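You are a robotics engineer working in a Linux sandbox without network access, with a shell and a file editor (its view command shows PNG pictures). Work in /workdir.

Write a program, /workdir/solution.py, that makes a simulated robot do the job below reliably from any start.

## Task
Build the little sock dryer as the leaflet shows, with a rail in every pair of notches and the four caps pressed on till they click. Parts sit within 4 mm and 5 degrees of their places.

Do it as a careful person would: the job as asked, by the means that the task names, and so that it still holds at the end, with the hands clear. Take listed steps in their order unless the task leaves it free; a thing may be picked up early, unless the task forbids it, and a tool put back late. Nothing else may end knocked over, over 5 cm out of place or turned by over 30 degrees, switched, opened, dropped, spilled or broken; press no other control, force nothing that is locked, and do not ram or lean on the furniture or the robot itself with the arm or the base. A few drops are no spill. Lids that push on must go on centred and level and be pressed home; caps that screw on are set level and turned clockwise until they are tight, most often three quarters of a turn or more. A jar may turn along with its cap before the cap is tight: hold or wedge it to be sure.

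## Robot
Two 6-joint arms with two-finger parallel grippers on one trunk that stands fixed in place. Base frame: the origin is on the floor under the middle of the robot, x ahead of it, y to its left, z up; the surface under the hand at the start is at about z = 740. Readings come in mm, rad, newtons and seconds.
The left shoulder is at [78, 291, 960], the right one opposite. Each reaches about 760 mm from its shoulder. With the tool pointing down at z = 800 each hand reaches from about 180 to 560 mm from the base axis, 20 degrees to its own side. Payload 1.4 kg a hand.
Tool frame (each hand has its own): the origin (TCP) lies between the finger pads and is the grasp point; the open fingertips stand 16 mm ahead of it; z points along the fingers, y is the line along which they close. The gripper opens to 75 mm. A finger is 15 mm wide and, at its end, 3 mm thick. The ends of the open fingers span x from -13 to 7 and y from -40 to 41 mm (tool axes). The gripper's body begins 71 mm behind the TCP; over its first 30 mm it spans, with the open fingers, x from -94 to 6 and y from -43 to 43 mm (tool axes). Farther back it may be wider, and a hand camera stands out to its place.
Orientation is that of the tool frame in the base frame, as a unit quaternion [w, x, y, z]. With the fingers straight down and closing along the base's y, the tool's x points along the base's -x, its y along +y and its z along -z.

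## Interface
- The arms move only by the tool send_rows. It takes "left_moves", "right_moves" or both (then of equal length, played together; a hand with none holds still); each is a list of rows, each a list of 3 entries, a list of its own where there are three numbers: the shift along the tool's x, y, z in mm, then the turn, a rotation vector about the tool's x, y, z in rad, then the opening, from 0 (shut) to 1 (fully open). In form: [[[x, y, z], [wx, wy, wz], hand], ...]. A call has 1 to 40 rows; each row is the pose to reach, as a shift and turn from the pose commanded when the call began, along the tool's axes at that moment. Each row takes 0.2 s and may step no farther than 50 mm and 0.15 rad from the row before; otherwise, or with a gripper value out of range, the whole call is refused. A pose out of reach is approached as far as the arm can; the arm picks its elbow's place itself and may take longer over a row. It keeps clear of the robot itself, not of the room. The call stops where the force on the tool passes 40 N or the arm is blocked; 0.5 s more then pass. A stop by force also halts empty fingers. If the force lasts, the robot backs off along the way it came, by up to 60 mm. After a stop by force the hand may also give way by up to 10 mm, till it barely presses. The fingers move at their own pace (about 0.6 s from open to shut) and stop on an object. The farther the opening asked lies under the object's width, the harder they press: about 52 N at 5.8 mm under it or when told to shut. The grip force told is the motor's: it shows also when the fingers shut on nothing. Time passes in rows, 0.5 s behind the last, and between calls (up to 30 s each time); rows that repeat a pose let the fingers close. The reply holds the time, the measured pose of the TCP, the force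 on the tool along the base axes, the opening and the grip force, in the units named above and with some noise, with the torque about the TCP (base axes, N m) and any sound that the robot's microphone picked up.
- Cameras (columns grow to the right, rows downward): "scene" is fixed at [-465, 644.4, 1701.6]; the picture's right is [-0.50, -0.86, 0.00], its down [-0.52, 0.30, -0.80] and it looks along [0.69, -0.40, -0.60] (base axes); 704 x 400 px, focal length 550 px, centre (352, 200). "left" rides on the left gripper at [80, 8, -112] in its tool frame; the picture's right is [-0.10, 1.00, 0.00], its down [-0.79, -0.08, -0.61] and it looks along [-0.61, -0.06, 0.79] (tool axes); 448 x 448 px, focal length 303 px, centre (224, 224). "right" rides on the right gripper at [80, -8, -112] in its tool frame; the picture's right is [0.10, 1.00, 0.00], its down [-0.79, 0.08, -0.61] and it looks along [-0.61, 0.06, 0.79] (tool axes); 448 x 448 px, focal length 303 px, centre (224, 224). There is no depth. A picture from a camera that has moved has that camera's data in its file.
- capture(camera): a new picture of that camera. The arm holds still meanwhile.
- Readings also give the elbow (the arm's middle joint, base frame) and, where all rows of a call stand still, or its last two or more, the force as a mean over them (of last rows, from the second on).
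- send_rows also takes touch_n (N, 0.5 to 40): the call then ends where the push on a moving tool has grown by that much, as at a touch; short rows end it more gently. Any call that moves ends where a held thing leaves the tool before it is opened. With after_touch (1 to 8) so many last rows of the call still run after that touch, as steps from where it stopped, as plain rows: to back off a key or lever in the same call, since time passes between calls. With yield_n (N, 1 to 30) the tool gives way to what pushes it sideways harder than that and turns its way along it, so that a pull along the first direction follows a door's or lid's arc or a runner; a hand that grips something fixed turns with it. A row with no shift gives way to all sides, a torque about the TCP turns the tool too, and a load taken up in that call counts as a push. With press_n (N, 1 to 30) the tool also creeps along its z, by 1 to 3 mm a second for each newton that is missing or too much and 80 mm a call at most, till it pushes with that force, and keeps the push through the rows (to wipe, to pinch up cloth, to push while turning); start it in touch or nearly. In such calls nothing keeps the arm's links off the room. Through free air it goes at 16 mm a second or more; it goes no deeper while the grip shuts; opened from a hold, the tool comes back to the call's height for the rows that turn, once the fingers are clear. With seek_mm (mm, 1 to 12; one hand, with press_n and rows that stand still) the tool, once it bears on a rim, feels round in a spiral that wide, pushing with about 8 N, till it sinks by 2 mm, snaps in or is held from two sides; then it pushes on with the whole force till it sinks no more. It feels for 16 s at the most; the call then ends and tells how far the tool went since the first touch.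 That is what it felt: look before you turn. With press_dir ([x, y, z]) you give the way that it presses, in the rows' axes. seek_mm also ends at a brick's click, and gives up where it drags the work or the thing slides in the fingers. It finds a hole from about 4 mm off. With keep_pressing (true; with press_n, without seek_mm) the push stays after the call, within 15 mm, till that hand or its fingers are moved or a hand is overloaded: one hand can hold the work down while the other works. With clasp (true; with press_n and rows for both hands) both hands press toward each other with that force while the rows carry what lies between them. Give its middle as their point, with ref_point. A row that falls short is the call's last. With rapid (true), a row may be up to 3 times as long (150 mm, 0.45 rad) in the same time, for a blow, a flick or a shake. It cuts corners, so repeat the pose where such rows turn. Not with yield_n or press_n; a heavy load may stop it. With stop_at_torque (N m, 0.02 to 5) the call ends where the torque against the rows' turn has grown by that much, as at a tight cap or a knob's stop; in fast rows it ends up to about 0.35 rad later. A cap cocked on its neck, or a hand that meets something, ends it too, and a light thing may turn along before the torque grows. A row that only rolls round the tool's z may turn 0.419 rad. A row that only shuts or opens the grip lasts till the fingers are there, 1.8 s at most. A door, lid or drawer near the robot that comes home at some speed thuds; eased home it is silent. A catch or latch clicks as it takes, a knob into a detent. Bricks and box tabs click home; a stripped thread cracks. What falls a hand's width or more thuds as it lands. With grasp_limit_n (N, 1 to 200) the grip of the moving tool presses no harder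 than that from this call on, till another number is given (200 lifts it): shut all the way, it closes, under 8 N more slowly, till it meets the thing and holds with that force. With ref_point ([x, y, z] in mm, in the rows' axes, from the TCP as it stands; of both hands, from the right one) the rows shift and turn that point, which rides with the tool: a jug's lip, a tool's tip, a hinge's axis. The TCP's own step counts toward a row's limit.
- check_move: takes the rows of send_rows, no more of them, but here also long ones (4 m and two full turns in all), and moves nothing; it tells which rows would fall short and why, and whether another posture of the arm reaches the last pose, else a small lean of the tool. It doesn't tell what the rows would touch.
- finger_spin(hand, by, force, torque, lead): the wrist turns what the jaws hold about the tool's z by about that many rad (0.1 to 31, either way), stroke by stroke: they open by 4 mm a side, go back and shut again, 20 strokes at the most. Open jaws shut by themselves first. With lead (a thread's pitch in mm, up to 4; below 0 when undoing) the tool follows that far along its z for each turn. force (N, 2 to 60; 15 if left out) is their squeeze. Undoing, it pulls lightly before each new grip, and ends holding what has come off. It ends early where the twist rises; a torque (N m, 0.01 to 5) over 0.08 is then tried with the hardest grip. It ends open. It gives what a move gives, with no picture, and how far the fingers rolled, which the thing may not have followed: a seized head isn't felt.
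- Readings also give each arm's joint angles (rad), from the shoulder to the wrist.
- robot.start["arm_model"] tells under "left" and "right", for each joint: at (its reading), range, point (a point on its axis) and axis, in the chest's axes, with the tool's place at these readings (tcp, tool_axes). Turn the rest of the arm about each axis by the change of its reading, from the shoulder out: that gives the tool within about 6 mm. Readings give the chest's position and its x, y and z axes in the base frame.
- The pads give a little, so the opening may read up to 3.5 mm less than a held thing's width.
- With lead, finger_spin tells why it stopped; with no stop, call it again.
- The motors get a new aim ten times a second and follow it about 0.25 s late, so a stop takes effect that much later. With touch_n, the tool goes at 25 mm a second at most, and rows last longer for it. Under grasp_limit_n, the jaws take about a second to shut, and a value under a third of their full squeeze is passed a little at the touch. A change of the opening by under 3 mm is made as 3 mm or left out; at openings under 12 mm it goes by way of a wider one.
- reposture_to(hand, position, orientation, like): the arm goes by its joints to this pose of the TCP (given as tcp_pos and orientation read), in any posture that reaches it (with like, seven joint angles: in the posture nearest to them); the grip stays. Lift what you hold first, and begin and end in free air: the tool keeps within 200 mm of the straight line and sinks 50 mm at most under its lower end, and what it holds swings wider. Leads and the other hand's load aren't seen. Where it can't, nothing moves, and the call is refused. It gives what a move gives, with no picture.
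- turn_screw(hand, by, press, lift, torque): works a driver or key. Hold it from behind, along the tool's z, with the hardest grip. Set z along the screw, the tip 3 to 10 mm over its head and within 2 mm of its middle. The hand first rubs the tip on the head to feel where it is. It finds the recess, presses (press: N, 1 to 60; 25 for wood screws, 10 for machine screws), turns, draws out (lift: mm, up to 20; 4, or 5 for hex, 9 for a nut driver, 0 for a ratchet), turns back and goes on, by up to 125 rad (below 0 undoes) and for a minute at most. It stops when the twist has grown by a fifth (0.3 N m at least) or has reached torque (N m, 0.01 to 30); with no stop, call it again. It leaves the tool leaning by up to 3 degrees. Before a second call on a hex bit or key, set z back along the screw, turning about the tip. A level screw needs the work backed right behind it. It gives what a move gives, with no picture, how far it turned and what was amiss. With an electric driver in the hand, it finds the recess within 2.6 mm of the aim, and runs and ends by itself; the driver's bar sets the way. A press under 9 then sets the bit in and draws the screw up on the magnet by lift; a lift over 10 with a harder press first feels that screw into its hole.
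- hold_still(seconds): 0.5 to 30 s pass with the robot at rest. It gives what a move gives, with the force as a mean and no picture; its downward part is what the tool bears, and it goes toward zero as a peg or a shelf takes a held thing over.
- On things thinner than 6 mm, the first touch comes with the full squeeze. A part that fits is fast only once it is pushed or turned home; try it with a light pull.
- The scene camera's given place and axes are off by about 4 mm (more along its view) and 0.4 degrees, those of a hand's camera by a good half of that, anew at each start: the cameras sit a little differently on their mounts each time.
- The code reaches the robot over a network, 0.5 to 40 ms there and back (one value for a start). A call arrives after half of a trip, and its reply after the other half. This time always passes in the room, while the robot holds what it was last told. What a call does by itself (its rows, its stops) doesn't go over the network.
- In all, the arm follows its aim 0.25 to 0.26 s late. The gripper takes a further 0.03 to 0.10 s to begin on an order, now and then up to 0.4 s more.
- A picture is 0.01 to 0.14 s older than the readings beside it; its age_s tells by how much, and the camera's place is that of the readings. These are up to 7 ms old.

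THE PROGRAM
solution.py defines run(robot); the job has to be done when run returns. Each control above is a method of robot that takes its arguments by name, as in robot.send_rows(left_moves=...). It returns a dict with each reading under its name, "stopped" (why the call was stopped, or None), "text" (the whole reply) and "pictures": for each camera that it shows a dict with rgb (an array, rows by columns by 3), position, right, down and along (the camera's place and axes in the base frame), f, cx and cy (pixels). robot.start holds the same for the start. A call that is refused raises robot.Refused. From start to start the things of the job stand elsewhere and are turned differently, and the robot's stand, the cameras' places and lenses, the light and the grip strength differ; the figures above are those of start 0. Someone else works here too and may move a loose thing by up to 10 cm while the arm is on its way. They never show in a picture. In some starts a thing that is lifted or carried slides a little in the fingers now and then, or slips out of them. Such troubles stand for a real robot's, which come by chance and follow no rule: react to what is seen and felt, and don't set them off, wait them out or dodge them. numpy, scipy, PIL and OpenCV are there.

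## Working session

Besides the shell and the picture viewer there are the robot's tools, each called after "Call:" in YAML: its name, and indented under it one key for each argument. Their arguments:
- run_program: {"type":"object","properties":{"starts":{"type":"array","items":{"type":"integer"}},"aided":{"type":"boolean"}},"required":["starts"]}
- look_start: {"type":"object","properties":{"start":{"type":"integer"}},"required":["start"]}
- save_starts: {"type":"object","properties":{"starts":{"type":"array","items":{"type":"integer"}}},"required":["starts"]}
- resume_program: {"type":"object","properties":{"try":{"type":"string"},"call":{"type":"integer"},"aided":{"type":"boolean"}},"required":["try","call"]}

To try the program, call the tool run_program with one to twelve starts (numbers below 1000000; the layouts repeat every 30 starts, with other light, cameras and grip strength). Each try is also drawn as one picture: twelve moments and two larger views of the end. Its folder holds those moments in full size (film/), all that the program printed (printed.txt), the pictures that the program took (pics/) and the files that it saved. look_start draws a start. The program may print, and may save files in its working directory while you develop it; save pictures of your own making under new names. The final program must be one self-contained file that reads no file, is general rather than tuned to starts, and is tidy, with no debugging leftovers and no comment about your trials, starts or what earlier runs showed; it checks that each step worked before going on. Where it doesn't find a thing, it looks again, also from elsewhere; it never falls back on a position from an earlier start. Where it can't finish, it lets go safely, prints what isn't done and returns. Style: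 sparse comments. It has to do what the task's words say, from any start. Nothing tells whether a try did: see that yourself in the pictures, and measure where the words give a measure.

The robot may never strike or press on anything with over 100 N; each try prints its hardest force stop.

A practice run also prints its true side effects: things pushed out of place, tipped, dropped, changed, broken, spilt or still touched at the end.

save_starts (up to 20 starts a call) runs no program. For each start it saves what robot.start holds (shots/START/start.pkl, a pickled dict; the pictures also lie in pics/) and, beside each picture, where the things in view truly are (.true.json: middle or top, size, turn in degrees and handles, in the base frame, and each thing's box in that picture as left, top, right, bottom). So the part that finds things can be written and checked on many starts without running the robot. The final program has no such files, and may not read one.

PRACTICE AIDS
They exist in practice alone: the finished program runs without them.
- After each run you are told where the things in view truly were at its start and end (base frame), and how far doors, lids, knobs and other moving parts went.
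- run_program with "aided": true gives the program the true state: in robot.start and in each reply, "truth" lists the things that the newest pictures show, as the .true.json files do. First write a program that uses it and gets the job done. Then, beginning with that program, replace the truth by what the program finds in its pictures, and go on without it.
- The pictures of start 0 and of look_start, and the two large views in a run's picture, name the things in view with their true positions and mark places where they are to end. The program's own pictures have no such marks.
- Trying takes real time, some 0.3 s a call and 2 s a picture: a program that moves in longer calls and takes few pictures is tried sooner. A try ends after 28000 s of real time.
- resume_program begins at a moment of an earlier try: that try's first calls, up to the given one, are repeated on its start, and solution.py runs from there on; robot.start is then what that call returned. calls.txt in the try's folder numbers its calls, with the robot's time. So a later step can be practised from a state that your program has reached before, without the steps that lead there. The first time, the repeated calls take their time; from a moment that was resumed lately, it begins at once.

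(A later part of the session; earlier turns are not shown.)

```bash
cd /workdir && cat src/d_view.py src/e_arm.py
```

```text
# ---------------------------------------------------------------- seeing shapes in pictures

class Lens:
    """A camera at a pose; enough to tell what it would see."""

    def __init__(self, pose, f, centre, screens=()):
        self.pose, self.f, self.centre = pose, f, centre
        self.screens = list(screens)

    def pixels(self, points):
        return points[..., :2] / np.maximum(points[..., 2:], 1) * self.f + self.centre

    def framed(self, points, border=4):
        return (np.abs(self.pixels(points) - self.centre) < self.centre - border).all(-1) & (points[..., 2] > 20)

    def hidden(self, points, scene):
        """Which points (camera frame) lie behind a solid of the scene, a list of (world pose, shape)."""
        out = np.zeros(len(points), bool)
        flat, reach = points[:, :2] / points[:, 2:], 1 - 0.3 / norm(points)
        for pose, shape in list(scene) + self.screens:
            pose = inv(self.pose) @ pose
            corners = apply(pose, shape.corners)
            corners[:, :2] /= np.maximum(corners[:, 2:], 1)
            low, high = (f.reduceat(corners, shape.starts)[:, None] for f in (np.minimum, np.maximum))
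            maybe = ((flat > low[..., :2]) & (flat < high[..., :2])).all(-1) & (points[:, 2] > low[..., 2]) & (high[..., 2] > 1)
            for k in np.flatnonzero(maybe.any(1)):
                i = np.flatnonzero(maybe[k] & ~out)
                normals = shape.solids[k].normals @ pose[:3, :3].T
                slope = points[i] @ normals.T
                t = (shape.solids[k].offsets + normals @ pose[:3, 3] - 0.12) / np.where(slope == 0, 1e-9, slope)
                enter, leave = np.where(slope < 0, t, 0).max(1), np.where(slope >= 0, t, 1).min(1)
                out[i[enter < np.minimum(leave, reach[i])]] = True
        return out

    def outlines(self, things, scene, most=260):
        """The visible edges of each (world pose, shape) of things."""
        found = []
        for pose, shape in things:
            pose = inv(self.pose) @ pose
            eye = shape.points - inv(pose)[:3, 3]
            a, b = (eye * shape.normal_a).sum(1) < 0, (eye * shape.normal_b).sum(1) < 0
            i = np.flatnonzero((a != b) | (a & b & shape.crease))
            i = i[self.framed(apply(pose, shape.points[i]))]
            share = max(len(i) / (2 * most), 1)
            i = i[(np.arange(int(len(i) / share)) * share).astype(int)]
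            found.append((pose, shape, i, a != b, share))
        points = [apply(pose, shape.points[i]) for pose, shape, i, _, _ in found]
        masks = np.split(self.hidden(np.vstack(points), scene), np.cumsum([len(p) for p in points])[:-1])
        return [Outline(self, pose, shape, i[~mask], rim[i[~mask]], share) for (pose, shape, i, rim, share), mask in zip(found, masks)]


class View(Lens):
    def __init__(self, picture):
        u, _, v = np.linalg.svd(np.c_[picture["right"], picture["down"], picture["along"]])
        pose = shift_by(picture["position"])
        pose[:3, :3] = u @ v
        super().__init__(pose, picture["f"], np.array([picture["cx"], picture["cy"]]) - 0.5)
        self.rgb = np.asarray(picture["rgb"])
        soft = cv2.GaussianBlur(self.rgb.astype(np.float32), (0, 0), 0.6)
        self.linear = cv2.GaussianBlur((self.rgb.astype(np.float32) / 255) ** 2.2, (0, 0), 0.6)
        self.root = np.sqrt(soft + 4)
        logs = np.log(soft + 8)
        grey = np.median(logs[-108:-48, 100:-100], (0, 1))  # the gripper's body
        r, g, b = np.moveaxis(logs - grey, -1, 0)
        tint = b - (r + g) / 2
        self.layers = np.dstack([np.clip((tint - 0.14) / 0.26, 0, 1), np.minimum(r, b) / 0.3,
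                                 np.clip((-tint - 0.1) / 0.15, 0, 1) * (r - g < 0.35),
                                 np.clip((0.8 - np.maximum(r, b)) / 0.45, 0, 1)]).astype(np.float32)
        self.blurs = {}

    def blurred(self, sigma):
        if sigma not in self.blurs:
            self.blurs[sigma] = cv2.GaussianBlur(self.layers, (0, 0), sigma)
        return self.blurs[sigma]


def sample(image, uv):
    return cv2.remap(image, np.ascontiguousarray(uv, np.float32), None, cv2.INTER_LINEAR, borderMode=cv2.BORDER_REPLICATE)


class Outline:
    """Edge points of one shape as one camera sees them. Poses are in the camera's frame."""

    def __init__(self, view, pose, shape, index, silhouette, share):
        self.view, self.silhouette, self.shape = view, silhouette, shape
        self.points, self.colour = shape.points[index], shape.colour[index]
        seen, turn = apply(pose, self.points), pose[:3, :3].T
        plane = np.cross(seen, shape.steps[index] @ turn)
        outward = (plane * ((shape.normal_a[index] + shape.normal_b[index]) @ turn)).sum(1) >= 0
        self.normals = unit(plane[:, :2]) * np.where(outward, 1, -1)[:, None]
        self.weights = np.minimum(norm(plane[:, :2]) / seen[:, 2] ** 2 * view.f / 4, 1) * share
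        self.length = 4 * self.weights[silhouette].sum()
        self.match = 0.0

    def slopes(self, pose):
        """Pixels by which the edges move outward for a small twist of the shape."""
        seen = apply(pose, self.points)
        ray = np.c_[self.normals, -(self.normals * seen[:, :2]).sum(1) / seen[:, 2]] * self.view.f / seen[:, 2:]
        ray = ray @ pose[:3, :3]
        return np.c_[ray, np.cross(self.points, ray)]

    def spread(self, pose, cov):
        slopes = self.slopes(pose)
        return np.sqrt(np.percentile(((slopes @ cov) * slopes).sum(1), 85))

    def contrast(self, poses, blur, most=110):
        """For each pose, the summed step into the shape's colour across its silhouette, in pixels of outline."""
        i = np.flatnonzero(self.silhouette)
        i = i[::len(i) // most + 1]
        if not len(i):
            return np.zeros(len(poses))
        uv, image = self.view.pixels(apply(poses, self.points[i])), self.view.blurred(blur)
        offset = self.normals[i] * (blur + 0.4)
        step = (sample(image, uv - offset) - sample(image, uv + offset))[:, np.arange(len(i)), self.colour[i]]
        return np.clip(step, -0.4, 1) @ self.weights[i] * self.length / self.weights[i].sum()

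    def search(self, uv, reach):
        """Outward distance to the likeliest edge, and its strength."""
        view, rows = self.view, np.arange(len(uv))
        s = np.arange(-np.ceil(reach) - 2, np.ceil(reach) + 2.1, 0.5)
        line = uv[:, None] + s[:, None] * self.normals[:, None]
        root, layers = sample(view.root, line), sample(view.layers, line)
        own = layers[rows, :, self.colour]
        slope = norm(root[:, 4:-2] - root[:, 2:-4])
        inner, outer = own[:, :-6], own[:, 6:]
        white, rim = (self.colour == WHITE)[:, None], self.silhouette[:, None]
        tinted = np.where(white, 1 - layers[:, :-6, [BLUE, WOOD]].max(-1), np.maximum(inner, outer * ~rim))
        score = np.minimum(slope, 2.5) * (0.1 + tinted) * np.where(rim, 0.35 + np.clip(inner - outer, -0.2, 1), 1)
        score = (score * np.exp(-(s[3:-3] / reach) ** 2))[:, 1:-1] * ((slope[:, 1:-1] >= slope[:, :-2]) & (slope[:, 1:-1] > slope[:, 2:]))
        best = score.argmax(1) + 1
        steps = np.diff(sample(view.linear, line)[rows[:, None], best[:, None] + np.arange(-1, 8)], axis=1)
        mass = np.maximum((steps * (steps[:, 3] + steps[:, 4])[:, None]).sum(2), 0) ** 2
        fine = 0.5 * mass @ (np.arange(8) - 3.5) / (mass.sum(1) + 1e-14)
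        self.tinted = tinted[:, tinted.shape[1] // 2] > 0.3
        return s[3 + best] + fine, slope[rows, best] * (score.max(1) > 0) * (tinted[rows, best] > 0.2)

    def evidence(self, pose, reach):
        """Information matrix and vector for the twist that would put the shape onto its edges."""
        offset, strength = self.search(self.view.pixels(apply(pose, self.points)), reach)
        found = strength > 0.45
        hit = found & (np.abs(offset) < 0.9)
        counted = self.weights * self.silhouette
        self.match = counted @ hit / (counted @ np.where(hit | ~self.tinted, 1, 0.5) + 1e-9)
        return self.information(pose, found / (1 + (offset / max(0.45, reach / 2 - 0.6)) ** 2), offset)

    def information(self, pose, trust=1.0, offset=0.0):
        """Allows for outlines that look a little shifted or swollen, and for faults of the model."""
        rows = np.c_[self.slopes(pose), self.normals, self.silhouette, np.zeros(len(self.points)) + offset]
        m = rows.T @ (rows * (self.weights * trust / 0.6 ** 2)[:, None])
        m = m - m[:, 6:9] @ np.linalg.solve(m[6:9, 6:9] + np.diag([0.1, 0.1, 0.2] ** np.array(-2.0)), m[6:9])
        about = adjoint(shift_by(self.shape.middle))
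        slack = about @ np.diag([0.12] * 3 + [0.12 / self.shape.size] * 3) ** 2 @ about.T
        softer = np.linalg.inv(np.eye(6) + m[:6, :6] @ slack)
        return softer @ m[:6, :6], softer @ m[:6, 9]


def draw(cov, count):
    values, vectors = np.linalg.eigh(cov)
    return RNG.normal(size=(count, len(cov))) * np.sqrt(np.maximum(values, 0)) @ vectors.T


def align(shape, pose, cov, views, scene, count=500):
    """Coarse search for the world pose at which the silhouette has most contrast in the views."""
    for level in range(7):
        if level in (0, 2, 4):
            outlines = [v.outlines([(pose, shape)], scene + [(pose, shape)], 120)[0] for v in views]
            outlines = [o for o in outlines if o.length > 15]
        if not outlines:
            break
        spreads = [o.spread(inv(o.view.pose) @ pose, cov) for o in outlines]
        if max(spreads) < 0.7:
            break
        poses = pose @ twist(draw(cov, count) * np.linspace(0, 1.4, count)[:, None] ** 0.3)
        blurs = [min((0.8, 1.5, 2.5, 4, 6), key=lambda b: abs(b - s / 3.5)) for s in spreads]
        pose = poses[np.argmax(sum(o.contrast(inv(o.view.pose) @ poses, b) for o, b in zip(outlines, blurs)))]
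        cov = cov * 0.22
    return pose


def fit(shape, guess, cov, views, scene, count=500):
    """Pose of one shape from several views of known pose: pose, share and length of the outline that is matched."""
    pose = align(shape, guess, cov, views, scene, count)
    prior = np.linalg.inv(cov + 1e-10 * np.eye(6))
    for step, reach in enumerate((4, 3, 3, 2, 2, 2)):
        if step in (0, 3):
            outlines = [v.outlines([(pose, shape)], scene + [(pose, shape)], 150)[0] for v in views]
            outlines = [o for o in outlines if o.length > 15]
            if not outlines:
                return pose, 0.0, 0.0
        info, pull = map(sum, zip(*[o.evidence(inv(o.view.pose) @ pose, reach) for o in outlines]))
        pose = pose @ twist(np.linalg.solve(info + prior, pull + prior @ untwist(inv(pose) @ guess)))
    matched = sum(o.match * o.length for o in outlines)
    return pose, matched / sum(o.length for o in outlines), matched
# ---------------------------------------------------------------- the arms: errors and motion

class Trouble(Exception):
    """A step did not go as planned; the caller may look again and retry."""


class Stopped(Trouble):
    """The robot ended a move early."""


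class BaseMoved(Trouble):
    """The base is not where it was."""


class Estimate:
    """One Gaussian over the arms' errors and the parts' poses."""

    def __init__(self):
        self.mean, self.cov = np.zeros(0), np.zeros((0, 0))

    def add(self, mean, sigma):
        slot = slice(len(self.mean), len(self.mean) + len(mean))
        self.mean = np.r_[self.mean, mean]
        self.cov = np.pad(self.cov, (0, len(mean)))
        self.cov[slot, slot] = np.diag(np.square(sigma))
        return slot

    def drop_last(self, count):
        self.mean, self.cov = self.mean[:-count], self.cov[:-count, :-count]

    def fade(self, slot, keep, noise):
        self.mean[slot] *= keep
        self.cov[slot] *= keep
        self.cov[:, slot] *= keep
        self.cov[slot, slot] += noise

    def gain(self, slopes, info):
        """Kalman gain, to be applied to an information vector."""
        across = self.cov @ slopes.T
        return across @ np.linalg.inv(np.eye(len(info)) + info @ slopes @ across)

    def absorb(self, slopes, info, pull=None):
        gain = self.gain(slopes, info)
        if pull is not None:
            self.mean += gain @ pull
        self.cov -= gain @ info @ slopes @ self.cov
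        self.cov = (self.cov + self.cov.T) / 2


STIFFNESS = np.array([80, 80, 80, 10, 10, 10]) * 1e3  # N mm / rad
FRICTION_LAG = np.array([6, 19, 16, 15, 14, 11]) * 1e-3
STEP_NOISE = np.array([1.3, 3, 3, 2.8, 2.2, 2.5]) * 1e-3
MASSES = ((1, (0, 0, 132), 1.4), (2, (125, 0, 50), 1.0), (3, (35, 0, -50), 0.46), (4, (0, 0, -25), 0.4), (5, (0, 0, -80), 0.7))
JOINT_TWISTS = 6 * np.arange(6) + 9 + np.array(AXES)
SUBSETS = (np.arange(1, 64)[:, None] >> np.arange(6)) % 2 == 1


def gravity_torque(f):
    torque = np.zeros(6)
    for k, centre, mass in MASSES:
        moments = np.cross(apply(f[k], centre) - f[:k + 1, :3, 3], [0, 0, -9.81e-3 * mass])
        torque[:k + 1] += (moments * f[np.arange(k + 1), :3, AXES[:k + 1]]).sum(1)
    return torque


def pose_error(have, want):
    """Shift and turn, in world axes, that take one pose to another."""
    return np.r_[want[:3, 3] - have[:3, 3], have[:3, :3] @ untwist(inv(have) @ want)[3:]]


def damped_solve(slopes, error):
    scale = np.array([1, 1, 1, 150, 150, 150.0])
    a = slopes * scale[:, None]
    return np.linalg.solve(a.T @ a + 25 * np.eye(6), a.T @ (error * scale))


def lever_weights(tool, points, vertical, turn):
    """Maps a pose error at the TCP to the errors (mm) that matter: those of some points, and the turn."""
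    rows = [np.diag([1, 1, vertical]) @ np.c_[np.eye(3), np.cross(p - tool[:3, 3], np.eye(3))] for p in points]
    return np.vstack([np.vstack(rows) / np.sqrt(len(rows)), np.c_[np.zeros((3, 3)), turn * np.eye(3)]])


class Arm:
    """Drives one arm by its joints and tells where its tool truly is."""

    def __init__(self, robot, hand, estimate):
        self.robot, self.hand, self.estimate = robot, hand, estimate
        links = np.tile([0.9] * 3 + [0.003] * 3, 7)
        links[:3] = 3
        links[JOINT_TWISTS] = 0.01, 0.012, 0.015, 0.02, 0.025, 0.06
        # link faults, backlash, sag under gravity, what is left over in this posture, the camera's mount
        mean = np.r_[np.zeros(42), np.array([-2.4, -1, -0.3, -0.8, -1.1, -0.6, 0, 0.7, 1, 6, 0, 0]) * 1e-3, np.zeros(12)]
        sigma = np.r_[links, np.array([0.8] * 6 + [0, 0.4, 0.8, 2, 2, 0] + [1.8] * 6) * 1e-3, [2.2] * 3, [0.004] * 3]
        self.slot = estimate.add(mean, sigma)
        self.leftover, self.mount_fault = (slice(self.slot.start + k, self.slot.start + k + 6) for k in (54, 60))
        self.slack, self.lag = np.zeros(6), np.tile(FRICTION_LAG, (2, 1))
        self.opening, self.load, self.synced = 75.0, None, False
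        self.q = self.command = self.joints(robot.start)
        self.note(robot.start)
        view = View(robot.start["pictures"][hand])
        self.mount, self.f, self.centre = inv(fk(hand, self.q)) @ view.pose, view.f, view.centre

    def joints(self, reply):
        """Motor angles, sharpened with the finer reading of the tool's pose."""
        r, s = reply[self.hand + "_joint angles"], SIDE[self.hand]
        q = np.array([-s * r[0], r[1], r[3] - PI / 2, r[4] - PI / 2, s * (r[5] - PI / 2), s * r[6]])
        tool = shift_by(reply[self.hand + "_tcp_pos"])
        tool[:3, :3] = Rotation.from_quat(np.roll(reply[self.hand + "_orientation"], -1)).as_matrix()
        scale = np.array([0.01] * 3 + [1] * 3)
        a = jacobian(self.hand, q) * scale[:, None]
        return q + np.linalg.solve(a.T @ a + np.eye(6), a.T @ (pose_error(fk(self.hand, q), tool) * scale))

    def note(self, reply):
        q = self.joints(reply)
        step, lead = q - self.q, self.command - q
        slack = np.clip(self.slack + np.where(np.abs(step) > 8e-4, step, 0) / 0.0025, -1, 1)
        slack = np.where((np.abs(lead) > 0.5 * FRICTION_LAG) & (np.abs(step) > 0.01), np.sign(lead), slack)
        keep = np.exp(-max(norm(step) - 0.002, 0) / 0.35)
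        noise = 0.0018 ** 2 * (1 - keep ** 2) + (np.array([5, 2, 2, 2, 2, 2]) * 1e-4 * (slack - self.slack)) ** 2
        self.estimate.fade(self.leftover, keep, np.diag(noise + 1e-8))
        self.q, self.slack, self.readings = q, slack, list(reply[self.hand + "_joint angles"])
        self.gap, self.force = reply[self.hand + "_finger_gap"], np.array(reply[self.hand + "_contact_force"])

    def locate(self, q=None):
        """True pose of the tool, and its slopes against the estimate."""
        q = self.q if q is None else q
        x = self.estimate.mean[self.slot]
        features = np.array([self.slack, gravity_torque(frames(self.hand, q)), np.ones(6)])
        faults = x[:42].copy()
        faults[JOINT_TWISTS] += (x[42:60].reshape(3, 6) * features).sum(0)
        faults = twist(faults.reshape(7, 6))
        chain = [shift(*ROOT[self.hand]) @ faults[0]]
        for j in range(6):
            chain.append(chain[-1] @ LINKS[j] @ rot(AXES[j], q[j]) @ faults[j + 1])
        tool = chain[-1] @ FLANGE
        links = np.hstack([adjoint(m) for m in inv(tool) @ np.array(chain)])
        slopes = np.zeros((6, len(self.estimate.mean)))
        slopes[:, self.slot] = np.hstack([links] + [links[:, JOINT_TWISTS] * f for f in features] + [np.zeros((6, 6))])
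        return tool, slopes

    @property
    def pose(self):
        return self.locate()[0]

    def locate_camera(self, q=None):
        tool, slopes = self.locate(q)
        mount = self.mount @ twist(self.estimate.mean[self.mount_fault])
        slopes = adjoint(inv(mount)) @ slopes
        slopes[:, self.mount_fault] = np.eye(6)
        return tool @ mount, slopes

    @contextmanager
    def as_at(self, view):
        """Lets the estimate think that the arm still stands as it did for an earlier view."""
        def switch(state):
            self.q, self.slack, self.gap = state
            self.estimate.fade(self.leftover, 0, 0.002 ** 2 * np.eye(6))
        now = self.q, self.slack, self.gap
        switch(view.state)
        yield
        switch(now)

    def bias(self, q):
        """What a faultless arm would have to add to the motor angles q to stand as this one does."""
        return damped_solve(jacobian(self.hand, q), pose_error(fk(self.hand, q), self.locate(q)[0]))

    @property
    def posture(self):
        return self.q + self.bias(self.q)

    def motors(self, postures):
        postures = np.array(postures)
        ends = [self.bias(q - self.bias(q)) for q in postures[[0, -1]]]
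        return postures - np.linspace(ends[0], ends[1], len(postures))

    def call(self, control, **arguments):
        try:
            reply = getattr(self.robot, control)(**arguments)
        except self.robot.Refused as refusal:
            self.command, self.synced = self.q, False
            raise Trouble(f"the {self.hand} arm was refused a move ({refusal})")
        self.note(reply)
        if self.load and any(sound in str(reply.get("heard")) for sound in ("snap", "click")):
            self.load.clicked = True
        dbg_reply(reply)
        return reply

    def sync(self):
        """Makes the pose that the robot commands known again."""
        tool, self.command = fk(self.hand, self.q), self.q
        orientation = np.roll(Rotation.from_matrix(tool[:3, :3]).as_quat(), 1)
        self.call("reposture_to", hand=self.hand, position=tool[:3, 3].tolist(), orientation=orientation.tolist(), like=self.readings)
        self.synced = True

    def send(self, commands):
        """Plays motor commands as rows."""
        if not self.synced:
            self.sync()
        rows = [self.command]
        for command in np.clip(commands, LOWEST, HIGHEST):
            step = untwist(inv(fk(self.hand, rows[-1])) @ fk(self.hand, command))
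            rows += list(np.linspace(rows[-1], command, int(max(norm(step[:3]) / 46, norm(step[3:]) / 0.14)) + 2)[1:])
        for k in range(1, len(rows), 40):
            chunk = np.array(rows[k:k + 40])
            moves = [[m[:3].tolist(), m[3:].tolist(), self.opening / 75]
                     for m in untwist(inv(fk(self.hand, self.command)) @ fk(self.hand, chunk))]
            self.command = chunk[-1]
            reply = self.call("send_rows", **{self.hand + "_moves": moves})
            if reply["stopped"] or any(key.startswith(self.hand + " hand out of reach") for key in reply):
                self.command, self.synced = self.q, False
                raise Stopped(f"the {self.hand} arm was stopped ({reply['stopped'] or 'out of reach'})")

    def lead(self, way):
        return (self.lag[0] - self.lag[1]) / 2 + way * (self.lag[0] + self.lag[1]) / 2

    def follow(self, goals, push=None, hold=1):
        """Takes the motors through the goals, leading each by its friction; push adds to the last command."""
        commands, last, way, run = [], self.q, np.zeros(6), np.zeros(6)
        for goal in goals:
            step = np.where(np.abs(goal - last) > 0.0015, goal - last, 0)
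            run = np.where(step * way < 0, 0, run) + np.abs(step)
            way, last = np.where(step == 0, way, np.sign(step)), last + step
            commands.append(last + self.lead(way))
        if push is not None:
            commands += list(np.linspace(commands[-1], commands[-1] + push, int(np.abs(push).max() / 0.1) + 2)[1:])
        self.send(commands + commands[-1:] * hold)
        if push is None:
            for side, sign in enumerate((1, -1)):
                seen = np.clip(sign * (self.command - self.q), 0.2 * FRICTION_LAG, 2 * FRICTION_LAG)
                self.lag[side] += 0.6 * (seen - self.lag[side]) * (way == sign)

    def glide(self, tool, pace=8.0, push=None):
        """Moves the tool along a straight line."""
        start = self.pose
        step = untwist(inv(start) @ tool)
        count = int(max(norm(step[:3]) / pace, norm(step[3:]) / 0.05)) + 1
        line = ik(self.hand, between(start, tool, count))
        if not reachable(line).all():
            raise Trouble(f"the {self.hand} arm cannot reach along its way")
        motors = self.motors(line)
        self.follow((motors + np.linspace(self.q - motors[0], 0, count + 1))[1:], push)

    def give(self, point, force):
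        """How far beyond the motors the command has to lie for a force at a point."""
        return force @ jacobian(self.hand, self.posture, point)[:3] / STIFFNESS

    def nudge(self, tool, weights):
        """One small correction by those joints that promise the least error in spite of their stick and slip."""
        a, b = weights @ jacobian(self.hand, self.posture), weights @ pose_error(self.pose, tool)
        some = a * SUBSETS[:, None, :]
        steps = np.linalg.solve(np.swapaxes(some, 1, 2) @ some + 100 * np.eye(6), (b @ some)[..., None])[..., 0]
        scatter = np.where(SUBSETS, STEP_NOISE + np.maximum(0.003 - np.abs(steps), 0), 0)
        cost = norm(steps @ a.T - b) ** 2 + scatter ** 2 @ norm(a.T) ** 2
        self.follow([self.q + steps[cost.argmin()]])

    def settle(self, tool, weights, within, tries=6):
        """Corrects until the weighted error is small; returns what is left."""
        for attempt in range(tries + 1):
            error = norm(weights @ pose_error(self.pose, tool))
            if error < within * (1 + 0.08 * attempt) or attempt == tries:
                return error
            self.nudge(tool, weights)

    def set_opening(self, opening):
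        if abs(opening - self.opening) > 1:
            self.opening = opening
            self.send([self.command] * 2)
```

```bash
cd /workdir && cat src/f_world.py src/h_find.py
```

```text
# ---------------------------------------------------------------- where the parts are

def spread_about(point, shifts, turns):
    """Covariance of a part's twist for independent shifts of, and turns about, one of its points."""
    about = adjoint(shift_by(point))
    return about @ np.diag(np.r_[np.broadcast_to(shifts, 3), np.broadcast_to(turns, 3) * DEG] ** 2.0) @ about.T


def loose_spread(shape, scale=1.0):
    return spread_about(shape.middle, 4 * scale, np.array([8, 1, 1] if shape.size > 50 else [12, 12, 0.1]).clip(2.5) * scale)


class Part:
    """A thing whose pose is kept relative to its parent: the table (None), an arm or another part."""

    def __init__(self, kind, estimate):
        self.kind, self.shape, self.estimate = kind, SHAPES[kind], estimate
        self.slot = estimate.add(np.zeros(6), np.zeros(6))
        self.parent, self.local, self.known = None, np.eye(4), False
        self.seat, self.match, self.seen = None, None, 0.0
        self.sure, self.blocking, self.clicked = False, False, False
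        self.shunned = np.zeros(1)

    def locate(self):
        local = self.local @ twist(self.estimate.mean[self.slot])
        slopes = np.zeros((6, len(self.estimate.mean)))
        if self.parent is not None:
            pose, slopes = self.parent.locate()
            local, slopes = pose @ local, adjoint(inv(local)) @ slopes
        slopes[:, self.slot] += np.eye(6)
        return local, slopes

    @property
    def pose(self):
        local = self.local @ twist(self.estimate.mean[self.slot])
        return local if self.parent is None else self.parent.pose @ local

    @property
    def middle(self):
        return apply(self.pose, self.shape.middle)

    @property
    def missed(self):
        """Whether the last picture should have shown it and did not."""
        return self.match is not None and self.match < 0.4 and self.seen > 45

    def fold(self):
        self.local = self.local @ twist(self.estimate.mean[self.slot])
        self.estimate.mean[self.slot] = 0

    def put(self, parent, local, cov):
        self.parent, self.local, self.known = parent, local, True
        self.estimate.fade(self.slot, 0, cov)

    def loosen(self, cov):
        self.estimate.cov[self.slot, self.slot] += cov

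    def attach(self, parent):
        """Hands the part to another parent; its pose and the doubt about it stay."""
        local, slopes = self.locate()
        if parent is not None:
            pose, parent_slopes = parent.locate()
            local = inv(pose) @ local
            slopes = slopes - adjoint(inv(local)) @ parent_slopes
        self.parent, self.local = parent, local
        self.estimate.mean[self.slot] = 0
        cov = self.estimate.cov
        cov[self.slot] = slopes @ cov
        cov[:, self.slot] = cov @ slopes.T


def relative(locate_a, locate_b):
    """Pose of b in a's frame, and the slopes of its twist."""
    (a, slopes_a), (b, slopes_b) = locate_a, locate_b
    pose = inv(a) @ b
    return pose, slopes_b - adjoint(inv(pose)) @ slopes_a


def stacked(evidence):
    """Joins (slopes, information, pull) of several parts."""
    slopes, infos, pulls = zip(*evidence)
    return np.vstack(slopes), block_diag(*infos), np.concatenate(pulls)


# kept clear, in the board's frame: the low things beside the board and the tall ones behind the parts
SURROUNDINGS = [block(-140, 220, -500, -119, -20, 108), block(245, 700, 330, 1200, -20, 290)]


class World:
    GOOD_MATCH = 0.5

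    def __init__(self, robot):
        self.robot, self.estimate = robot, Estimate()
        self.arms = {hand: Arm(robot, hand, self.estimate) for hand in HANDS}
        counts = {"base": 1, "board": 1, "tray": 1, "upright": 4, "wide": 2, "narrow": 2, "rail": 8, "cap": 4}
        self.parts = [Part(kind, self.estimate) for kind, count in counts.items() for _ in range(count)]
        self.base, self.board, self.tray = self.parts[:3]
        self.front_edge = 300.0

    def of_kind(self, *kinds):
        return [p for p in self.parts if p.kind in kinds]

    def scene(self, without=()):
        return [(p.pose, p.shape) for p in self.parts if p.known and p not in without]

    def blocks(self, without=(), table=True):
        out = [block(-2000, 2000, -2000, 2000, TABLE - 100, TABLE)] * table
        out += moved(self.board.pose, SURROUNDINGS) if self.board.known else [block(330, 2000, -2000, 2000, TABLE, 1005)]
        for part in self.parts:
            if (part.known or part.blocking) and part not in without:
                out += moved(part.pose, part.shape.blocks)
        return out

    def on_table(self, points, margin):
        return points[..., 0] > self.front_edge + margin

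    def screens(self, arm, q=None):
        other = self.arms[OTHER[arm.hand]]
        links = arm_blocks(other.hand, other.posture, other.gap)[:6]
        return [(arm.locate(q)[0], hand_shape(arm.gap)), (other.pose, hand_shape(other.gap)),
                (np.eye(4), block_shape(links[:4] + links[5:] + ROBOT_BLOCKS[:1]))]

    def picture(self, arm):
        view = View(self.robot.capture(camera=arm.hand)["pictures"][arm.hand])
        nudge = damped_solve(jacobian(arm.hand, arm.q), pose_error(fk(arm.hand, arm.q), view.pose @ inv(arm.mount)))
        arm.q = arm.q + nudge
        view.arm, view.state = arm, (arm.q, arm.slack, arm.gap)
        return self.aim(view)

    def aim(self, view):
        view.pose, view.screens = view.arm.locate_camera()[0], self.screens(view.arm)
        return view

    def review(self, view, ignore=()):
        with view.arm.as_at(view):
            return self.observe(view.arm, view, ignore)

    def observe(self, arm, view=None, ignore=()):
        """Takes a picture and corrects the estimate with every known part that it shows."""
        view = self.aim(view) if view else self.picture(arm)
        for part in set(self.parts) - set(ignore):
            part.match, part.seen = None, 0.0
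        parts = [p for p in self.parts if p.known and p not in ignore]
        start = self.estimate.mean.copy()
        for _ in range(3):
            evidence = self.converge(arm, view, parts, start)
            doubtful = [p for p in evidence if p.match < self.GOOD_MATCH]
            parts = [p for p in evidence if p not in doubtful]
            if all(np.trace(slopes.T @ info @ slopes @ self.estimate.cov) < 1 for slopes, info, _ in map(evidence.get, doubtful)):
                break
            self.estimate.mean = start.copy()
        self.estimate.mean = start
        if parts:
            self.estimate.absorb(*stacked(map(evidence.get, parts)))
        for part in self.parts:
            part.fold()
        dbg_view(self, arm, self.aim(view))
        return self.aim(view)

    def calibrate_mount(self, arm, view):
        """Finds the open fingertips in a picture, and so where the camera sits on the hand."""
        tips = Part("fingertips", self.estimate)
        tips.put(arm, np.eye(4), spread_about((0, 0, 10), 0.2, 0.1))
        bare = copy.copy(view)
        bare.screens = []
        evidence = self.converge(arm, bare, [tips], start := self.estimate.mean.copy())
        self.estimate.mean = start
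        if evidence and tips.match > 0.55:
            self.estimate.absorb(*evidence[tips])
        dbg("mount", arm.hand, tips.match, self.estimate.mean[arm.mount_fault][:3])
        self.estimate.drop_last(6)

    def in_view(self, arm, view, parts):
        view.pose = arm.locate_camera()[0]
        view.screens[:1] = [(arm.pose, shape) for _, shape in view.screens[:1]]
        outlines = view.outlines([(p.pose, p.shape) for p in parts], self.scene()) if parts else []
        return {p: o for p, o in zip(parts, outlines) if o.length > 30}

    def converge(self, arm, view, parts, start):
        est = self.estimate
        outlines, hints, cov = self.in_view(arm, view, parts), [], est.cov
        for part in sorted(outlines, key=lambda p: -outlines[p].length * (1 + (p.shape.colour == BLUE).mean())):
            pose, slopes = relative(arm.locate_camera(), part.locate())
            spread = outlines[part].spread(pose, slopes @ cov @ slopes.T)
            if spread > 2.0:
                self.in_view(arm, view, [])
                found = align(part.shape, part.pose, slopes @ cov @ slopes.T, [view], self.scene([part]), int(np.clip(100 * spread, 400, 2500)))
                info = outlines[part].information(pose, 0.05)[0]
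                hints.append((slopes, info, info @ (untwist(inv(part.pose) @ found) + slopes @ (est.mean - start))))
                slopes, info, pull = stacked(hints)
                gain = est.gain(slopes, info)
                est.mean, cov = start + gain @ pull, est.cov - gain @ info @ slopes @ est.cov
        evidence = {}
        for step, reach in enumerate((5, 4, 3, 2, 2)):
            if step == 3 or (step == 0 and hints):
                outlines = self.in_view(arm, view, parts)
            camera, evidence = arm.locate_camera(), {}
            for part, outline in outlines.items():
                pose, slopes = relative(camera, part.locate())
                info, pull = outline.evidence(pose, reach)
                evidence[part] = slopes, info, pull + info @ slopes @ (est.mean - start)
                part.match, part.seen = outline.match, outline.length
            if evidence:
                slopes, info, pull = stacked(evidence.values())
                est.mean = start + est.gain(slopes, info) @ pull
        return evidence
# ---------------------------------------------------------------- finding things in pictures

STOCK = {"board": [("upright", shift(x, 0, BOARD_TOP)) for x in BOARD_UPRIGHTS]
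         + [(kind, shift(0, y, BOARD_TOP)) for kind, rows in BOARD_ARMS.items() for y in rows],
         "tray": [("rail", shift(0, y, TRAY_RAIL_Z)) for y in TRAY_RAILS], "base": []}
HALO = {"base": 14, "board": 12, "tray": 12, "upright": 8, "rail": 7, "wide": 15, "narrow": 15, "cap": 9}


class Probes:
    """Pairs of points, in and beside a resting thing, that should differ in colour."""

    def __init__(self, kind, rest):
        self.kind, self.rest = kind, rest
        around, pairs = rot(2, degrees(0, 315, 45))[:, :3, 0], []
        for name, pose in [(kind, rest)] + [piece for piece in STOCK.get(kind, []) if piece[0] != "upright"]:
            shape = SHAPES[name]
            depths = [(shape.balls[:, :3] @ s.normals.T - s.offsets).max(1) for s in shape.solids]
            colours = np.array([s.colour for s in shape.solids])[np.argmin(depths, 0)]
            inside = np.repeat(apply(pose, shape.balls[:, :3]), len(around), 0)
            outside = inside + ((shape.balls[:, 3, None, None] + HALO[name]) * around).reshape(-1, 3)
            apart = Space("left", moved(pose, shape.blocks)).distance(Cluster(6, [0, 0, 0, 0]), shift_by(outside), len(ROBOT_BLOCKS))
            pairs.append(np.c_[inside, outside, np.repeat(colours, len(around))][apart > HALO[name] - 2.5])
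        pairs = np.vstack(pairs)
        pairs = np.vstack([RNG.permutation(pairs[pairs[:, 6] == colour])[:40] for colour in (BLUE, WHITE, WOOD)])
        self.inside, self.outside, self.colour = pairs[:, :3], pairs[:, 3:6], pairs[:, 6].astype(int)
        self.main = self.colour.min()
        self.centre = apply(rest, SHAPES[kind].middle)


PROBES = {kind: [Probes(kind, rest) for rest in RESTS.get(kind, [np.eye(4)])] for kind in HALO}


class Clues:
    """The colours of a view, where it shows the table and none of the known things."""

    def __init__(self, view, scene):
        self.view = view
        v, u = np.mgrid[0.5:view.rgb.shape[0]:2, 0.5:view.rgb.shape[1]:2]
        points = self.ground(np.c_[u.ravel(), v.ravel()], TABLE)
        self.points = apply(inv(view.pose), points).reshape(u.shape + (3,))
        self.open = (self.points[..., 2] > 30) & (norm(points[:, :2] - (400, 100)) < 800).reshape(u.shape)
        self.cover(view.screens + scene)

    def cover(self, scene):
        view = self.view
        self.open[self.open] = ~Lens(view.pose, view.f, view.centre).hidden(self.points[self.open], scene)
        self.free = cv2.erode(cv2.resize(self.open.astype(np.float32), view.rgb.shape[1::-1]), np.ones((5, 5)), borderValue=0)
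        self.images = {blur: np.dstack([view.blurred(blur)[..., :3], self.free]) for blur in (0.8, 1.5, 2.5)}

    def ground(self, uv, height):
        rays = np.c_[(uv - self.view.centre) / self.view.f, np.ones(len(uv))] @ self.view.pose[:3, :3].T
        eye = self.view.pose[:3, 3]
        return eye + rays * ((height - eye[2]) / np.minimum(rays[:, 2], -0.01))[:, None]

    def marks(self, colour):
        """Pixels that stand out in a colour."""
        layer = self.view.blurred(0.8)[..., colour]
        return np.argwhere((layer > 0.5) & (layer - self.view.blurred(6)[..., colour] > 0.2) & (self.free > 0.5))[:, ::-1]

    def likeness(self, probes, places, blur):
        places, pair = inv(self.view.pose) @ places, np.arange(len(probes.colour))
        a, b = (sample(self.images[blur], self.view.pixels(apply(places, p))) for p in (probes.inside, probes.outside))
        own, beside = a[:, pair, probes.colour], b[:, pair, probes.colour]
        return (a[..., 3] * (np.clip(own - beside, -0.3, 1) * b[..., 3] - 0.4 * np.clip(0.7 - own, 0, 1))).mean(1)


def hunt(probes, clues, allowed, count=5000):
    """The likeliest pose of a resting thing among the clues, and how well it stands out."""
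    seeds = []
    for clue in clues:
        marks = clue.marks(probes.main)
        if len(marks):
            anchors = RNG.choice(probes.inside[probes.colour == probes.main], 4 * len(marks))
            points = clue.ground(np.tile(marks, (4, 1)), TABLE + anchors[:, 2])
            seeds.append(np.c_[points, anchors][allowed(points)])
    if not sum(map(len, seeds)):
        return None, 0.0
    seeds = RNG.choice(np.vstack(seeds), count)
    places = shift_by(seeds[:, :3]) @ rot(2, RNG.uniform(-PI, PI, count)) @ shift_by(-seeds[:, 3:])
    size, loose = max(SHAPES[probes.kind].size, 40), probes.kind not in STOCK
    for spread, blur in ((14, 2.5), (9, 2.5), (6, 2.5), (4, 1.5), (2.5, 1.5), (1.5, 0.8), (0, 0.8)):
        scores = sum(clue.likeness(probes, places, blur) for clue in clues)
        tops = apply(places, probes.inside)[..., 2] - TABLE - probes.inside[:, 2]
        scores -= 0.02 * np.maximum(-tops.min(1), 0) + 0.002 * np.abs(tops).max(1) + ~allowed(apply(places, probes.centre))
        best = np.argsort(-scores)[:int(3 * spread) + 1]
        places, score = places[best], scores[best[0]]
        steps = RNG.normal(size=(1200, 6)) * spread * np.array([1, 1, 0.4 * loose, 0, 0.4 * loose / size, 1 / size])
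        steps[:len(places)] = 0
        places = np.resize(places, (1200, 4, 4)) @ shift_by(probes.centre) @ twist(steps) @ shift_by(-probes.centre)
    return places[0] @ probes.rest, score


def table_edge(clues, sample_at, across):
    """How near to the robot the table is seen to come."""
    xs = np.arange(150.0, 500, 5)
    points = np.stack(np.broadcast_arrays(xs[:, None], np.linspace(*across, 60), TABLE), -1)
    votes = np.zeros((2, len(xs)))
    for clue in clues:
        logs = np.log(cv2.GaussianBlur(clue.view.rgb.astype(np.float32), (0, 0), 1.5) + 8)
        image = np.dstack([logs - logs.mean(2, keepdims=True), clue.free])
        own, all_over = (sample(image, clue.view.pixels(apply(inv(clue.view.pose), p))) for p in (sample_at[None], points))
        own = own[own[..., 3] > 0.9]
        if len(own) > 8:
            seen = all_over[..., 3] > 0.9
            votes += (seen & (norm(all_over[..., :3] - np.median(own[:, :3], 0)) < 0.07)).sum(1), seen.sum(1)
    dbg("edge", np.round(votes[0] / (votes[1] + 1), 1)[::2])
    off = np.flatnonzero(votes[0] < 0.6 * votes[1] + 3)
    return xs[off[off < np.argmax(votes[0])].max(initial=0)] + 8
```

```bash
cd /workdir && cat src/g_plan.py
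```

```text
# ---------------------------------------------------------------- grips, seats and plans

def degrees(first, last, step):
    return np.arange(first, last + step / 2, step) * DEG


def pinch(point, closing, pitches, depths):
    """Tool poses that close along the y of the frame closing and have a point so deep between the pads."""
    return np.array([shift(*point) @ closing @ rot(1, pitch) @ DOWN @ rot(2, flip) @ shift(2.5, 0, -depth)
                     for pitch in pitches for depth in depths for flip in (0, PI)])


class Grips:
    """The ways to hold one kind of part, and the turns (twins) that leave the part as it is."""

    def __init__(self, kind, twins, families):
        rows = [(tool, width, width + room, cost + extra)
                for tools, width, rooms, cost in families for tool in tools for room, extra in zip(rooms, (0, 3))]
        tools, width, opening, cost = map(np.array, zip(*rows))
        space, first = Space("left", SHAPES[kind].blocks), len(ROBOT_BLOCKS)
        keep = np.flatnonzero(space.finger_distance(tools, width + 1, first) > -0.3)
        for back in (0, 8, 20, 40):
            poses = tools[keep] @ shift(z=-back)
            body = np.min([space.distance(c, poses, first) for c in space.clusters[2:5]], 0)
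            keep = keep[(space.finger_distance(poses, opening[keep], first) > 0.7) & (body > 12)]
        standoff, left = np.zeros(len(tools)), keep
        for back in range(24, 73, 8):
            standoff[left] = back
            left = left[space.finger_distance(tools[left] @ shift(z=-back), width[left], first) < 13]
        keep = np.setdiff1d(keep, left)
        self.tools, self.width, self.opening, self.cost, self.standoff = (a[keep] for a in (tools, width, opening, cost, standoff))
        self.twins = twins


def arm_grips(kind):
    level, across, along = np.eye(4), rot(0, PI / 2), rot(2, PI / 2)
    spots = {"wide": (57, 78, 98), "narrow": (54, 64)}[kind]
    teeth = {"wide": ((77.5, 26.2), (104.2, 9.6)), "narrow": ((69.2, 9.6),)}[kind]
    families = [(pinch((x, 0, z), level, degrees(-90, 90, 6), (8,)), 12, (18, 9), x / 40 + z / 10) for x in spots for z in (10, 17)]
    families += [(pinch((x, 0, 13), across, degrees(0, 350, 10), (5, 10)), 26, (16, 8), 1 + x / 40) for x in spots]
    families += [(pinch((x, 0, z), along, degrees(-130, 130, 6.5), (8, 12)), width, (4.6,), 9 + z / 10)
                 for x, width in teeth for z in (19, 22, 25)]
    return Grips(kind, rot(2, np.array([0, PI])), families)


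def all_grips():
    level, rolls = np.eye(4), degrees(0, 345, 15)
    upright = [(pinch((0, 0, z), level, degrees(0, 170, 10), (depth,)), 16 if z < 115 else 13 if z < 215 else 10, (24,), cost + depth / 6)
               for z, cost in ((90, 1), (135, 0), (165, 0), (198, 0), (232, 1), (242, 2)) for depth in (2, 11)]
    rail = [(pinch((x, 0, 0), level, degrees(-48, 48, 12), (depth,))[::2], 8, (16,), x / 25 + depth / 6)
            for x in (0, 40, 80) for depth in (6, 12)]
    cap = [(pinch((0, 0, z), level, degrees(0, 150, 10), (depth,)), 2 * CAP_RADIUS, (16, 7), cost)
           for z, depth, cost in ((11, 7, 0), (11, 10, 0.5), (13, 10, 1.5), (8, 10, 1.5), (10, 12.5, 2.5))]
    base = [(pinch((x, 0, 9.1), level, degrees(-45, 45, 15), (10,)), 12, (20,), abs(x) / 20) for x in (-60, 0, 60)]
    base += [(pinch((x, y, 33), rot(2, turn), degrees(-45, 45, 15), (10,)), 24.7, (16,), 6)
             for x in (-FOOT_X, FOOT_X) for y in (-SOCKET_Y, SOCKET_Y) for turn in degrees(0, 160, 20)]
    return {"upright": Grips("upright", rot(2, rolls), upright), "cap": Grips("cap", rot(2, rolls), cap),
            "rail": Grips("rail", np.concatenate([rot(0, rolls), rot(0, rolls) @ rot(2, PI)]), rail),
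            "base": Grips("base", level[None], base), "wide": arm_grips("wide"), "narrow": arm_grips("narrow")}


GRIPS = all_grips()
LYING = rot(1, PI / 2)
RESTS = {"base": [np.eye(4)], "rail": [shift(z=6.3)], "upright": [shift(-125, 0, 8) @ rot(1, PI / 2 + 0.004)],
         "cap": [np.eye(4), shift(-9.5, 0, CAP_RADIUS) @ LYING, shift(z=CAP_HEIGHT) @ rot(1, PI)]}
RESTS["wide"] = RESTS["narrow"] = [np.eye(4), shift(0, 13, 11.4) @ rot(0, PI / 2), shift(z=ARM_HEIGHT) @ rot(0, PI)]
RELAY_RESTS = {kind: rests[:2] for kind, rests in RESTS.items()}
RELAY_RESTS["cap"] += [shift(z=11.3) @ rot(1, pitch * DEG) @ shift(z=-9.5) for pitch in (15, 110)]


class Seat:
    """Where a part belongs: its key points meet points of the parts in one or two other seats, coming down their z.
    Gates are the heights over the seat at which it has to be lined up to get on."""

    def __init__(self, kind, supports, keys, gates, force, above=None):
        self.kind, self.supports, self.keys = kind, supports, np.array(keys, float)
        self.gates, self.force, self.above = gates, force, above or gates[0] + 26
        self.part = None

    @property
    def holders(self):
        return [(seat.part, point) for seat, point in self.supports]

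    def points(self, height):
        return np.array([apply(holder.pose, np.add(point, (0, 0, height))) for holder, point in self.holders])

    def pose(self, height=0.0):
        points, pose = self.points(height), self.holders[0][0].pose.copy()
        if len(points) == 2:
            x = unit(points[1] - points[0])
            y = unit(np.cross(pose[:3, 2] + self.holders[1][0].pose[:3, 2], x))
            pose[:3, :3] = np.c_[x, y, np.cross(x, y)]
        pose[:3, 3] = points.mean(0) - pose[:3, :3] @ self.keys.mean(0)
        return pose

    def offsets(self, part):
        return apply(inv(self.pose()) @ part.pose, self.keys) - self.keys

    def height(self, part):
        return self.offsets(part)[:, 2].mean()

    def top(self, part):
        return self.offsets(part)[:, 2].max()

    def entered(self, part):
        """Whether a part is past the first gate."""
        upright = self.kind == "rail" or part.pose[2, 2] > 0.97
        return upright and (norm(self.offsets(part)[:, :2]) < 5.5).all() and -7 < self.top(part) < self.gates[0] - 3

    def holds(self, part):
        return self.entered(part) and (part.clicked if self.kind == "cap" else self.top(part) < 5)


class Spot:
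    """A place on the table or the board where a part can be put down."""
    above, force, holders = 35.0, 0.0, ()

    def __init__(self, kind, pose):
        self.kind, self.final = kind, pose

    def pose(self, height=0.0):
        return shift(z=height) @ self.final

    def height(self, part):
        return part.middle[2] - apply(self.final, part.shape.middle)[2]


def rate(space, kind, pose, carried, force=0.0, some=None):
    """Cost of each twin and grip to take or leave a part at a pose and hold it at the poses carried; inf where it fails."""
    grips = GRIPS[kind]
    shape = len(grips.twins), len(grips.tools)
    t, g = np.nonzero(np.ones(shape, bool) if some is None else np.broadcast_to(some, shape))
    tools, cost = grips.twins[t] @ grips.tools[g], np.zeros(len(t))
    stages = [(pose, back, grips.opening) for back in (0, 1, 0.4)] + [(at, 0, grips.width) for at in carried[::-1]]
    for solid in (False, True):
        for k, (at, back, gap) in enumerate(stages):
            if not len(t):
                break
            q = ik(space.hand, at @ tools @ shift(z=-back * grips.standoff[g]), 0.06)
            good = reachable(q)
            if solid:
                fingers, rest, _ = space.clearances(q, gap[g]).T
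                good = (fingers > 0.5) & (rest > 5)
                limit = np.minimum(q - LOWEST, HIGHEST - q).min(1)
                cost = cost + (0.5 * np.maximum(4 - fingers, 0) + 0.25 * np.maximum(18 - rest, 0) + 6 * np.maximum(0.25 - limit, 0)
                               + 3 * np.maximum(-0.65 - q[:, 2], 0) + 0.4 * q[:, 4] ** 2) * 3 / len(stages)
                if k == 0:
                    cost += force / 25 * (jacobian(space.hand, q)[:, 2] ** 2 / STIFFNESS).sum(1)
            t, g, tools, cost = t[good], g[good], tools[good], cost[good]
    out = np.full(shape, np.inf)
    out[t, g] = cost
    return out


def lift_of(part):
    return 52.0 if part.kind == "upright" and part.pose[2, 2] > 0.9 else 30.0


class Move:
    """One pick and place by one hand."""

    def __init__(self, hand, part, seat, taking, leaving):
        grips = GRIPS[part.kind]
        costs = taking.min(0) + leaving.min(0) + grips.cost + part.shunned
        self.hand, self.part, self.seat, self.index = hand, part, seat, costs.argmin()
        self.cost = costs[self.index]
        self.from_twin, self.to_twin = (grips.twins[c[:, self.index].argmin()] for c in (taking, leaving))
        self.grip, self.width = grips.tools[self.index], grips.width[self.index]
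        self.opening, self.standoff = grips.opening[self.index], grips.standoff[self.index]
        self.origin = part.pose

    def shun(self):
        """Makes this grip and those like it less welcome."""
        tools = GRIPS[self.part.kind].tools
        apart = norm(untwist(inv(self.grip) @ tools) * (1, 1, 1, 50, 50, 50))
        self.part.shunned = self.part.shunned + 1 + 4 * np.exp(-(apart / 20) ** 2)


def cheapest(moves):
    return min((m for m in moves if m.cost < np.inf), key=lambda m: m.cost, default=None)


class Planner:
    RELAY_COST = 9.0

    def __init__(self, world):
        self.world = world

    def spaces(self, part):
        blocks = self.world.blocks([part])
        return {hand: Space(hand, blocks + arm_blocks(other, PARKED[other], 75.0), horizon=18.0) for hand, other in OTHER.items()}

    def takings(self, part, spaces):
        return {hand: rate(spaces[hand], part.kind, part.pose, [shift(z=lift_of(part)) @ part.pose]) for hand in HANDS}

    @staticmethod
    def leaving(space, seat, taking=None):
        some = None if taking is None else np.isfinite(taking).any(0)
        heights = np.linspace(0, seat.above, int(seat.above / 45) + 2)[1:]
        return rate(space, seat.kind, seat.pose(), [seat.pose(h) for h in heights], seat.force, some)

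    def direct(self, parts, seat):
        moves = []
        for part in parts:
            spaces = self.spaces(part)
            for hand, taking in self.takings(part, spaces).items():
                moves.append(Move(hand, part, seat, taking, self.leaving(spaces[hand], seat, taking)))
        return cheapest(moves)

    def regrip(self, part, seat):
        """The move that takes hold of a part that has entered its seat but is not home."""
        moves = []
        for hand, space in self.spaces(part).items():
            costs = rate(space, part.kind, part.pose, [shift(z=12) @ part.pose, seat.pose()], 2 * seat.force)
            moves.append(Move(hand, part, seat, costs, costs))
        return cheapest(moves)

    def spots(self, part, count, rests, room=14.0):
        """Free places, at random, for a part."""
        world, shape = self.world, part.shape
        places = np.c_[RNG.uniform((200, -450), (620, 500), (count, 2)), np.full(count, TABLE)]
        poses = shift_by(places) @ rot(2, RNG.uniform(-PI, PI, count)) @ np.array(rests)[RNG.integers(len(rests), size=count)]
        poses = poses[world.on_table(apply(poses, shape.balls[:, :3]), 18).all(1)]
        on_board = apply(inv(world.board.pose) @ poses, shape.balls[:, :3])
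        raised = (np.abs(on_board[..., :2] - (0, 95)) < (145, 110)).all((1, 2))
        poses = shift(z=BOARD_TOP * raised) @ poses
        others = world.blocks([part, world.board], table=False) + moved(world.board.pose, world.board.shape.blocks[1:])
        plate = moved(world.board.pose, world.board.shape.blocks[:1])
        apart = [Space("left", blocks, horizon=room + 1).distance(Cluster(6, shape.balls), poses) > room for blocks in (others, plate)]
        return [Spot(part.kind, pose) for pose in poses[apart[0] & (apart[1] | raised)]]

    def relay(self, part, seat, tries):
        """The first of two moves that bring a part to its seat by way of the table."""
        spaces = self.spaces(part)
        takings = {hand: t for hand, t in self.takings(part, spaces).items() if np.isfinite(t).any()}
        leavings = {hand: self.leaving(spaces[hand], seat) for hand in HANDS}
        moves = []
        for spot in self.spots(part, 30 * tries, RELAY_RESTS[part.kind])[:tries]:
            first = cheapest(Move(hand, part, spot, t, self.leaving(spaces[hand], spot, t)) for hand, t in takings.items())
            if first:
                then = cheapest(Move(hand, part, seat, self.leaving(spaces[hand], spot, t), t) for hand, t in leavings.items())
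                first.cost += self.RELAY_COST + (then.cost if then else 200 + 20 * (1 - spot.final[2, 2]))
                moves.append(first)
        return cheapest(moves)

    def way_out(self, move):
        """A move that puts down the part of a move that failed, with the grip as it is."""
        part, grips = move.part, GRIPS[move.part.kind]
        space, only = self.spaces(part)[move.hand], np.arange(len(grips.tools)) == move.index
        held = np.where(only, 0, np.inf)[None]
        spots = self.spots(part, 6000, RELAY_RESTS[part.kind])[:200] + [Spot(part.kind, move.origin)] * (part.kind == "rail")
        if out := cheapest(Move(move.hand, part, spot, held, self.leaving(space, spot, held)) for spot in spots):
            out.seat.final = out.seat.final @ out.to_twin @ inv(move.to_twin)
            out.to_twin = move.to_twin
        return out

    def plan(self, parts, seat):
        if seat.entered(parts[0]):
            return self.regrip(parts[0], seat)
        best = self.direct(parts, seat)
        for tries in (60, 200):
            if best is None or best.cost > (16 if tries == 60 else 200):
                nearest = sorted(parts, key=lambda p: p.shunned.sum())[:2]
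                best = cheapest([m for m in [best] + [self.relay(p, seat, tries) for p in nearest] if m])
        return best

    def building_site(self):
        """The move that slides the base to where both hands work best, or None if it stands well enough."""
        world, base = self.world, self.world.base
        builder, helper = (min(HANDS, key=lambda hand: norm(ROOT[hand] - p.middle)) for p in (world.board, world.tray))

        def awkwardness(pose):
            feet = apply(pose, [(-FOOT_X, 0, 0), (FOOT_X, 0, 0)])[:, :2] - ROOT[builder][:2]
            askew = np.abs(unit(feet) @ pose[:2, 0])
            return (((np.maximum(norm(feet) + 130 * askew ** 2 - 450, 0) + np.maximum(380 - norm(feet), 0)) / 60) ** 2).sum() + (
                max(norm(pose[:2, 3] - ROOT[helper][:2]) - 440, 0) / 40) ** 2

        spaces, balls, now = self.spaces(base), Cluster(6, base.shape.balls), awkwardness(base.pose)
        around = Space("left", world.blocks([base], table=False), horizon=12.0)
        least, moves = around.distance(balls, base.pose[None])[0] - 0.5, []
        for spot in sorted(self.spots(base, 20000, RESTS["base"]), key=lambda s: awkwardness(s.final)):
            if len(moves) >= 20 or awkwardness(spot.final) > now - 1:
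                break
            way = between(base.pose, spot.final, 12)
            if abs(untwist(inv(way[0]) @ way[-1])[5]) < 100 * DEG and around.distance(balls, way).min() > least:
                for hand, space in spaces.items():
                    taking = rate(space, "base", base.pose, way[3::3])
                    move = Move(hand, base, spot, taking, rate(space, "base", spot.final, [], 0, np.isfinite(taking)))
                    move.cost = 0.1 * move.cost + awkwardness(spot.final)
                    moves += [move] * int(move.cost < np.inf)
        return cheapest(moves)


def leaflet(base):
    """The seats, step by step."""
    def arms(kind):
        keys = [(-SOCKET_Y, 0, 0), (SOCKET_Y, 0, 0)]
        gates = [z - SHOULDER[kind] for z in (UPRIGHT_LENGTH, SHOULDER["narrow"]) if z > SHOULDER[kind]]
        return [Seat(kind, [(s, (0, 0, SHOULDER[kind])) for s in pair], keys, gates, 3) for pair in (sockets[:2], sockets[2:])]

    def rails(pair):
        tops = UPRIGHT_LENGTH - SHOULDER[pair[0].kind]
        return [Seat("rail", [(s, (x, 0, NOTCH_FLOOR + 4)) for s in pair], [(-FOOT_X, 0, 0), (FOOT_X, 0, 0)],
                     [ARM_HEIGHT - NOTCH_FLOOR], 3, tops + 20 if x == 0 else None) for x in NOTCHES[pair[0].kind]]

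    footing = Seat("base", [], [(0, 0, 0)], [0], 0)
    footing.part = base
    sockets = [Seat("upright", [(footing, (x, y, SOCKET_FLOOR))], [(0, 0, 0)], [SOCKET_TOP - SOCKET_FLOOR], 8)
               for x in (-FOOT_X, FOOT_X) for y in (-SOCKET_Y, SOCKET_Y)]
    wide, narrow = arms("wide"), arms("narrow")
    caps = [Seat("cap", [(s, (0, 0, UPRIGHT_LENGTH - CAP_DEPTH))], [(0, 0, 0)], [CAP_DEPTH], 28) for s in sockets]
    return [sockets, wide, rails(wide), narrow, caps, rails(narrow)]
```

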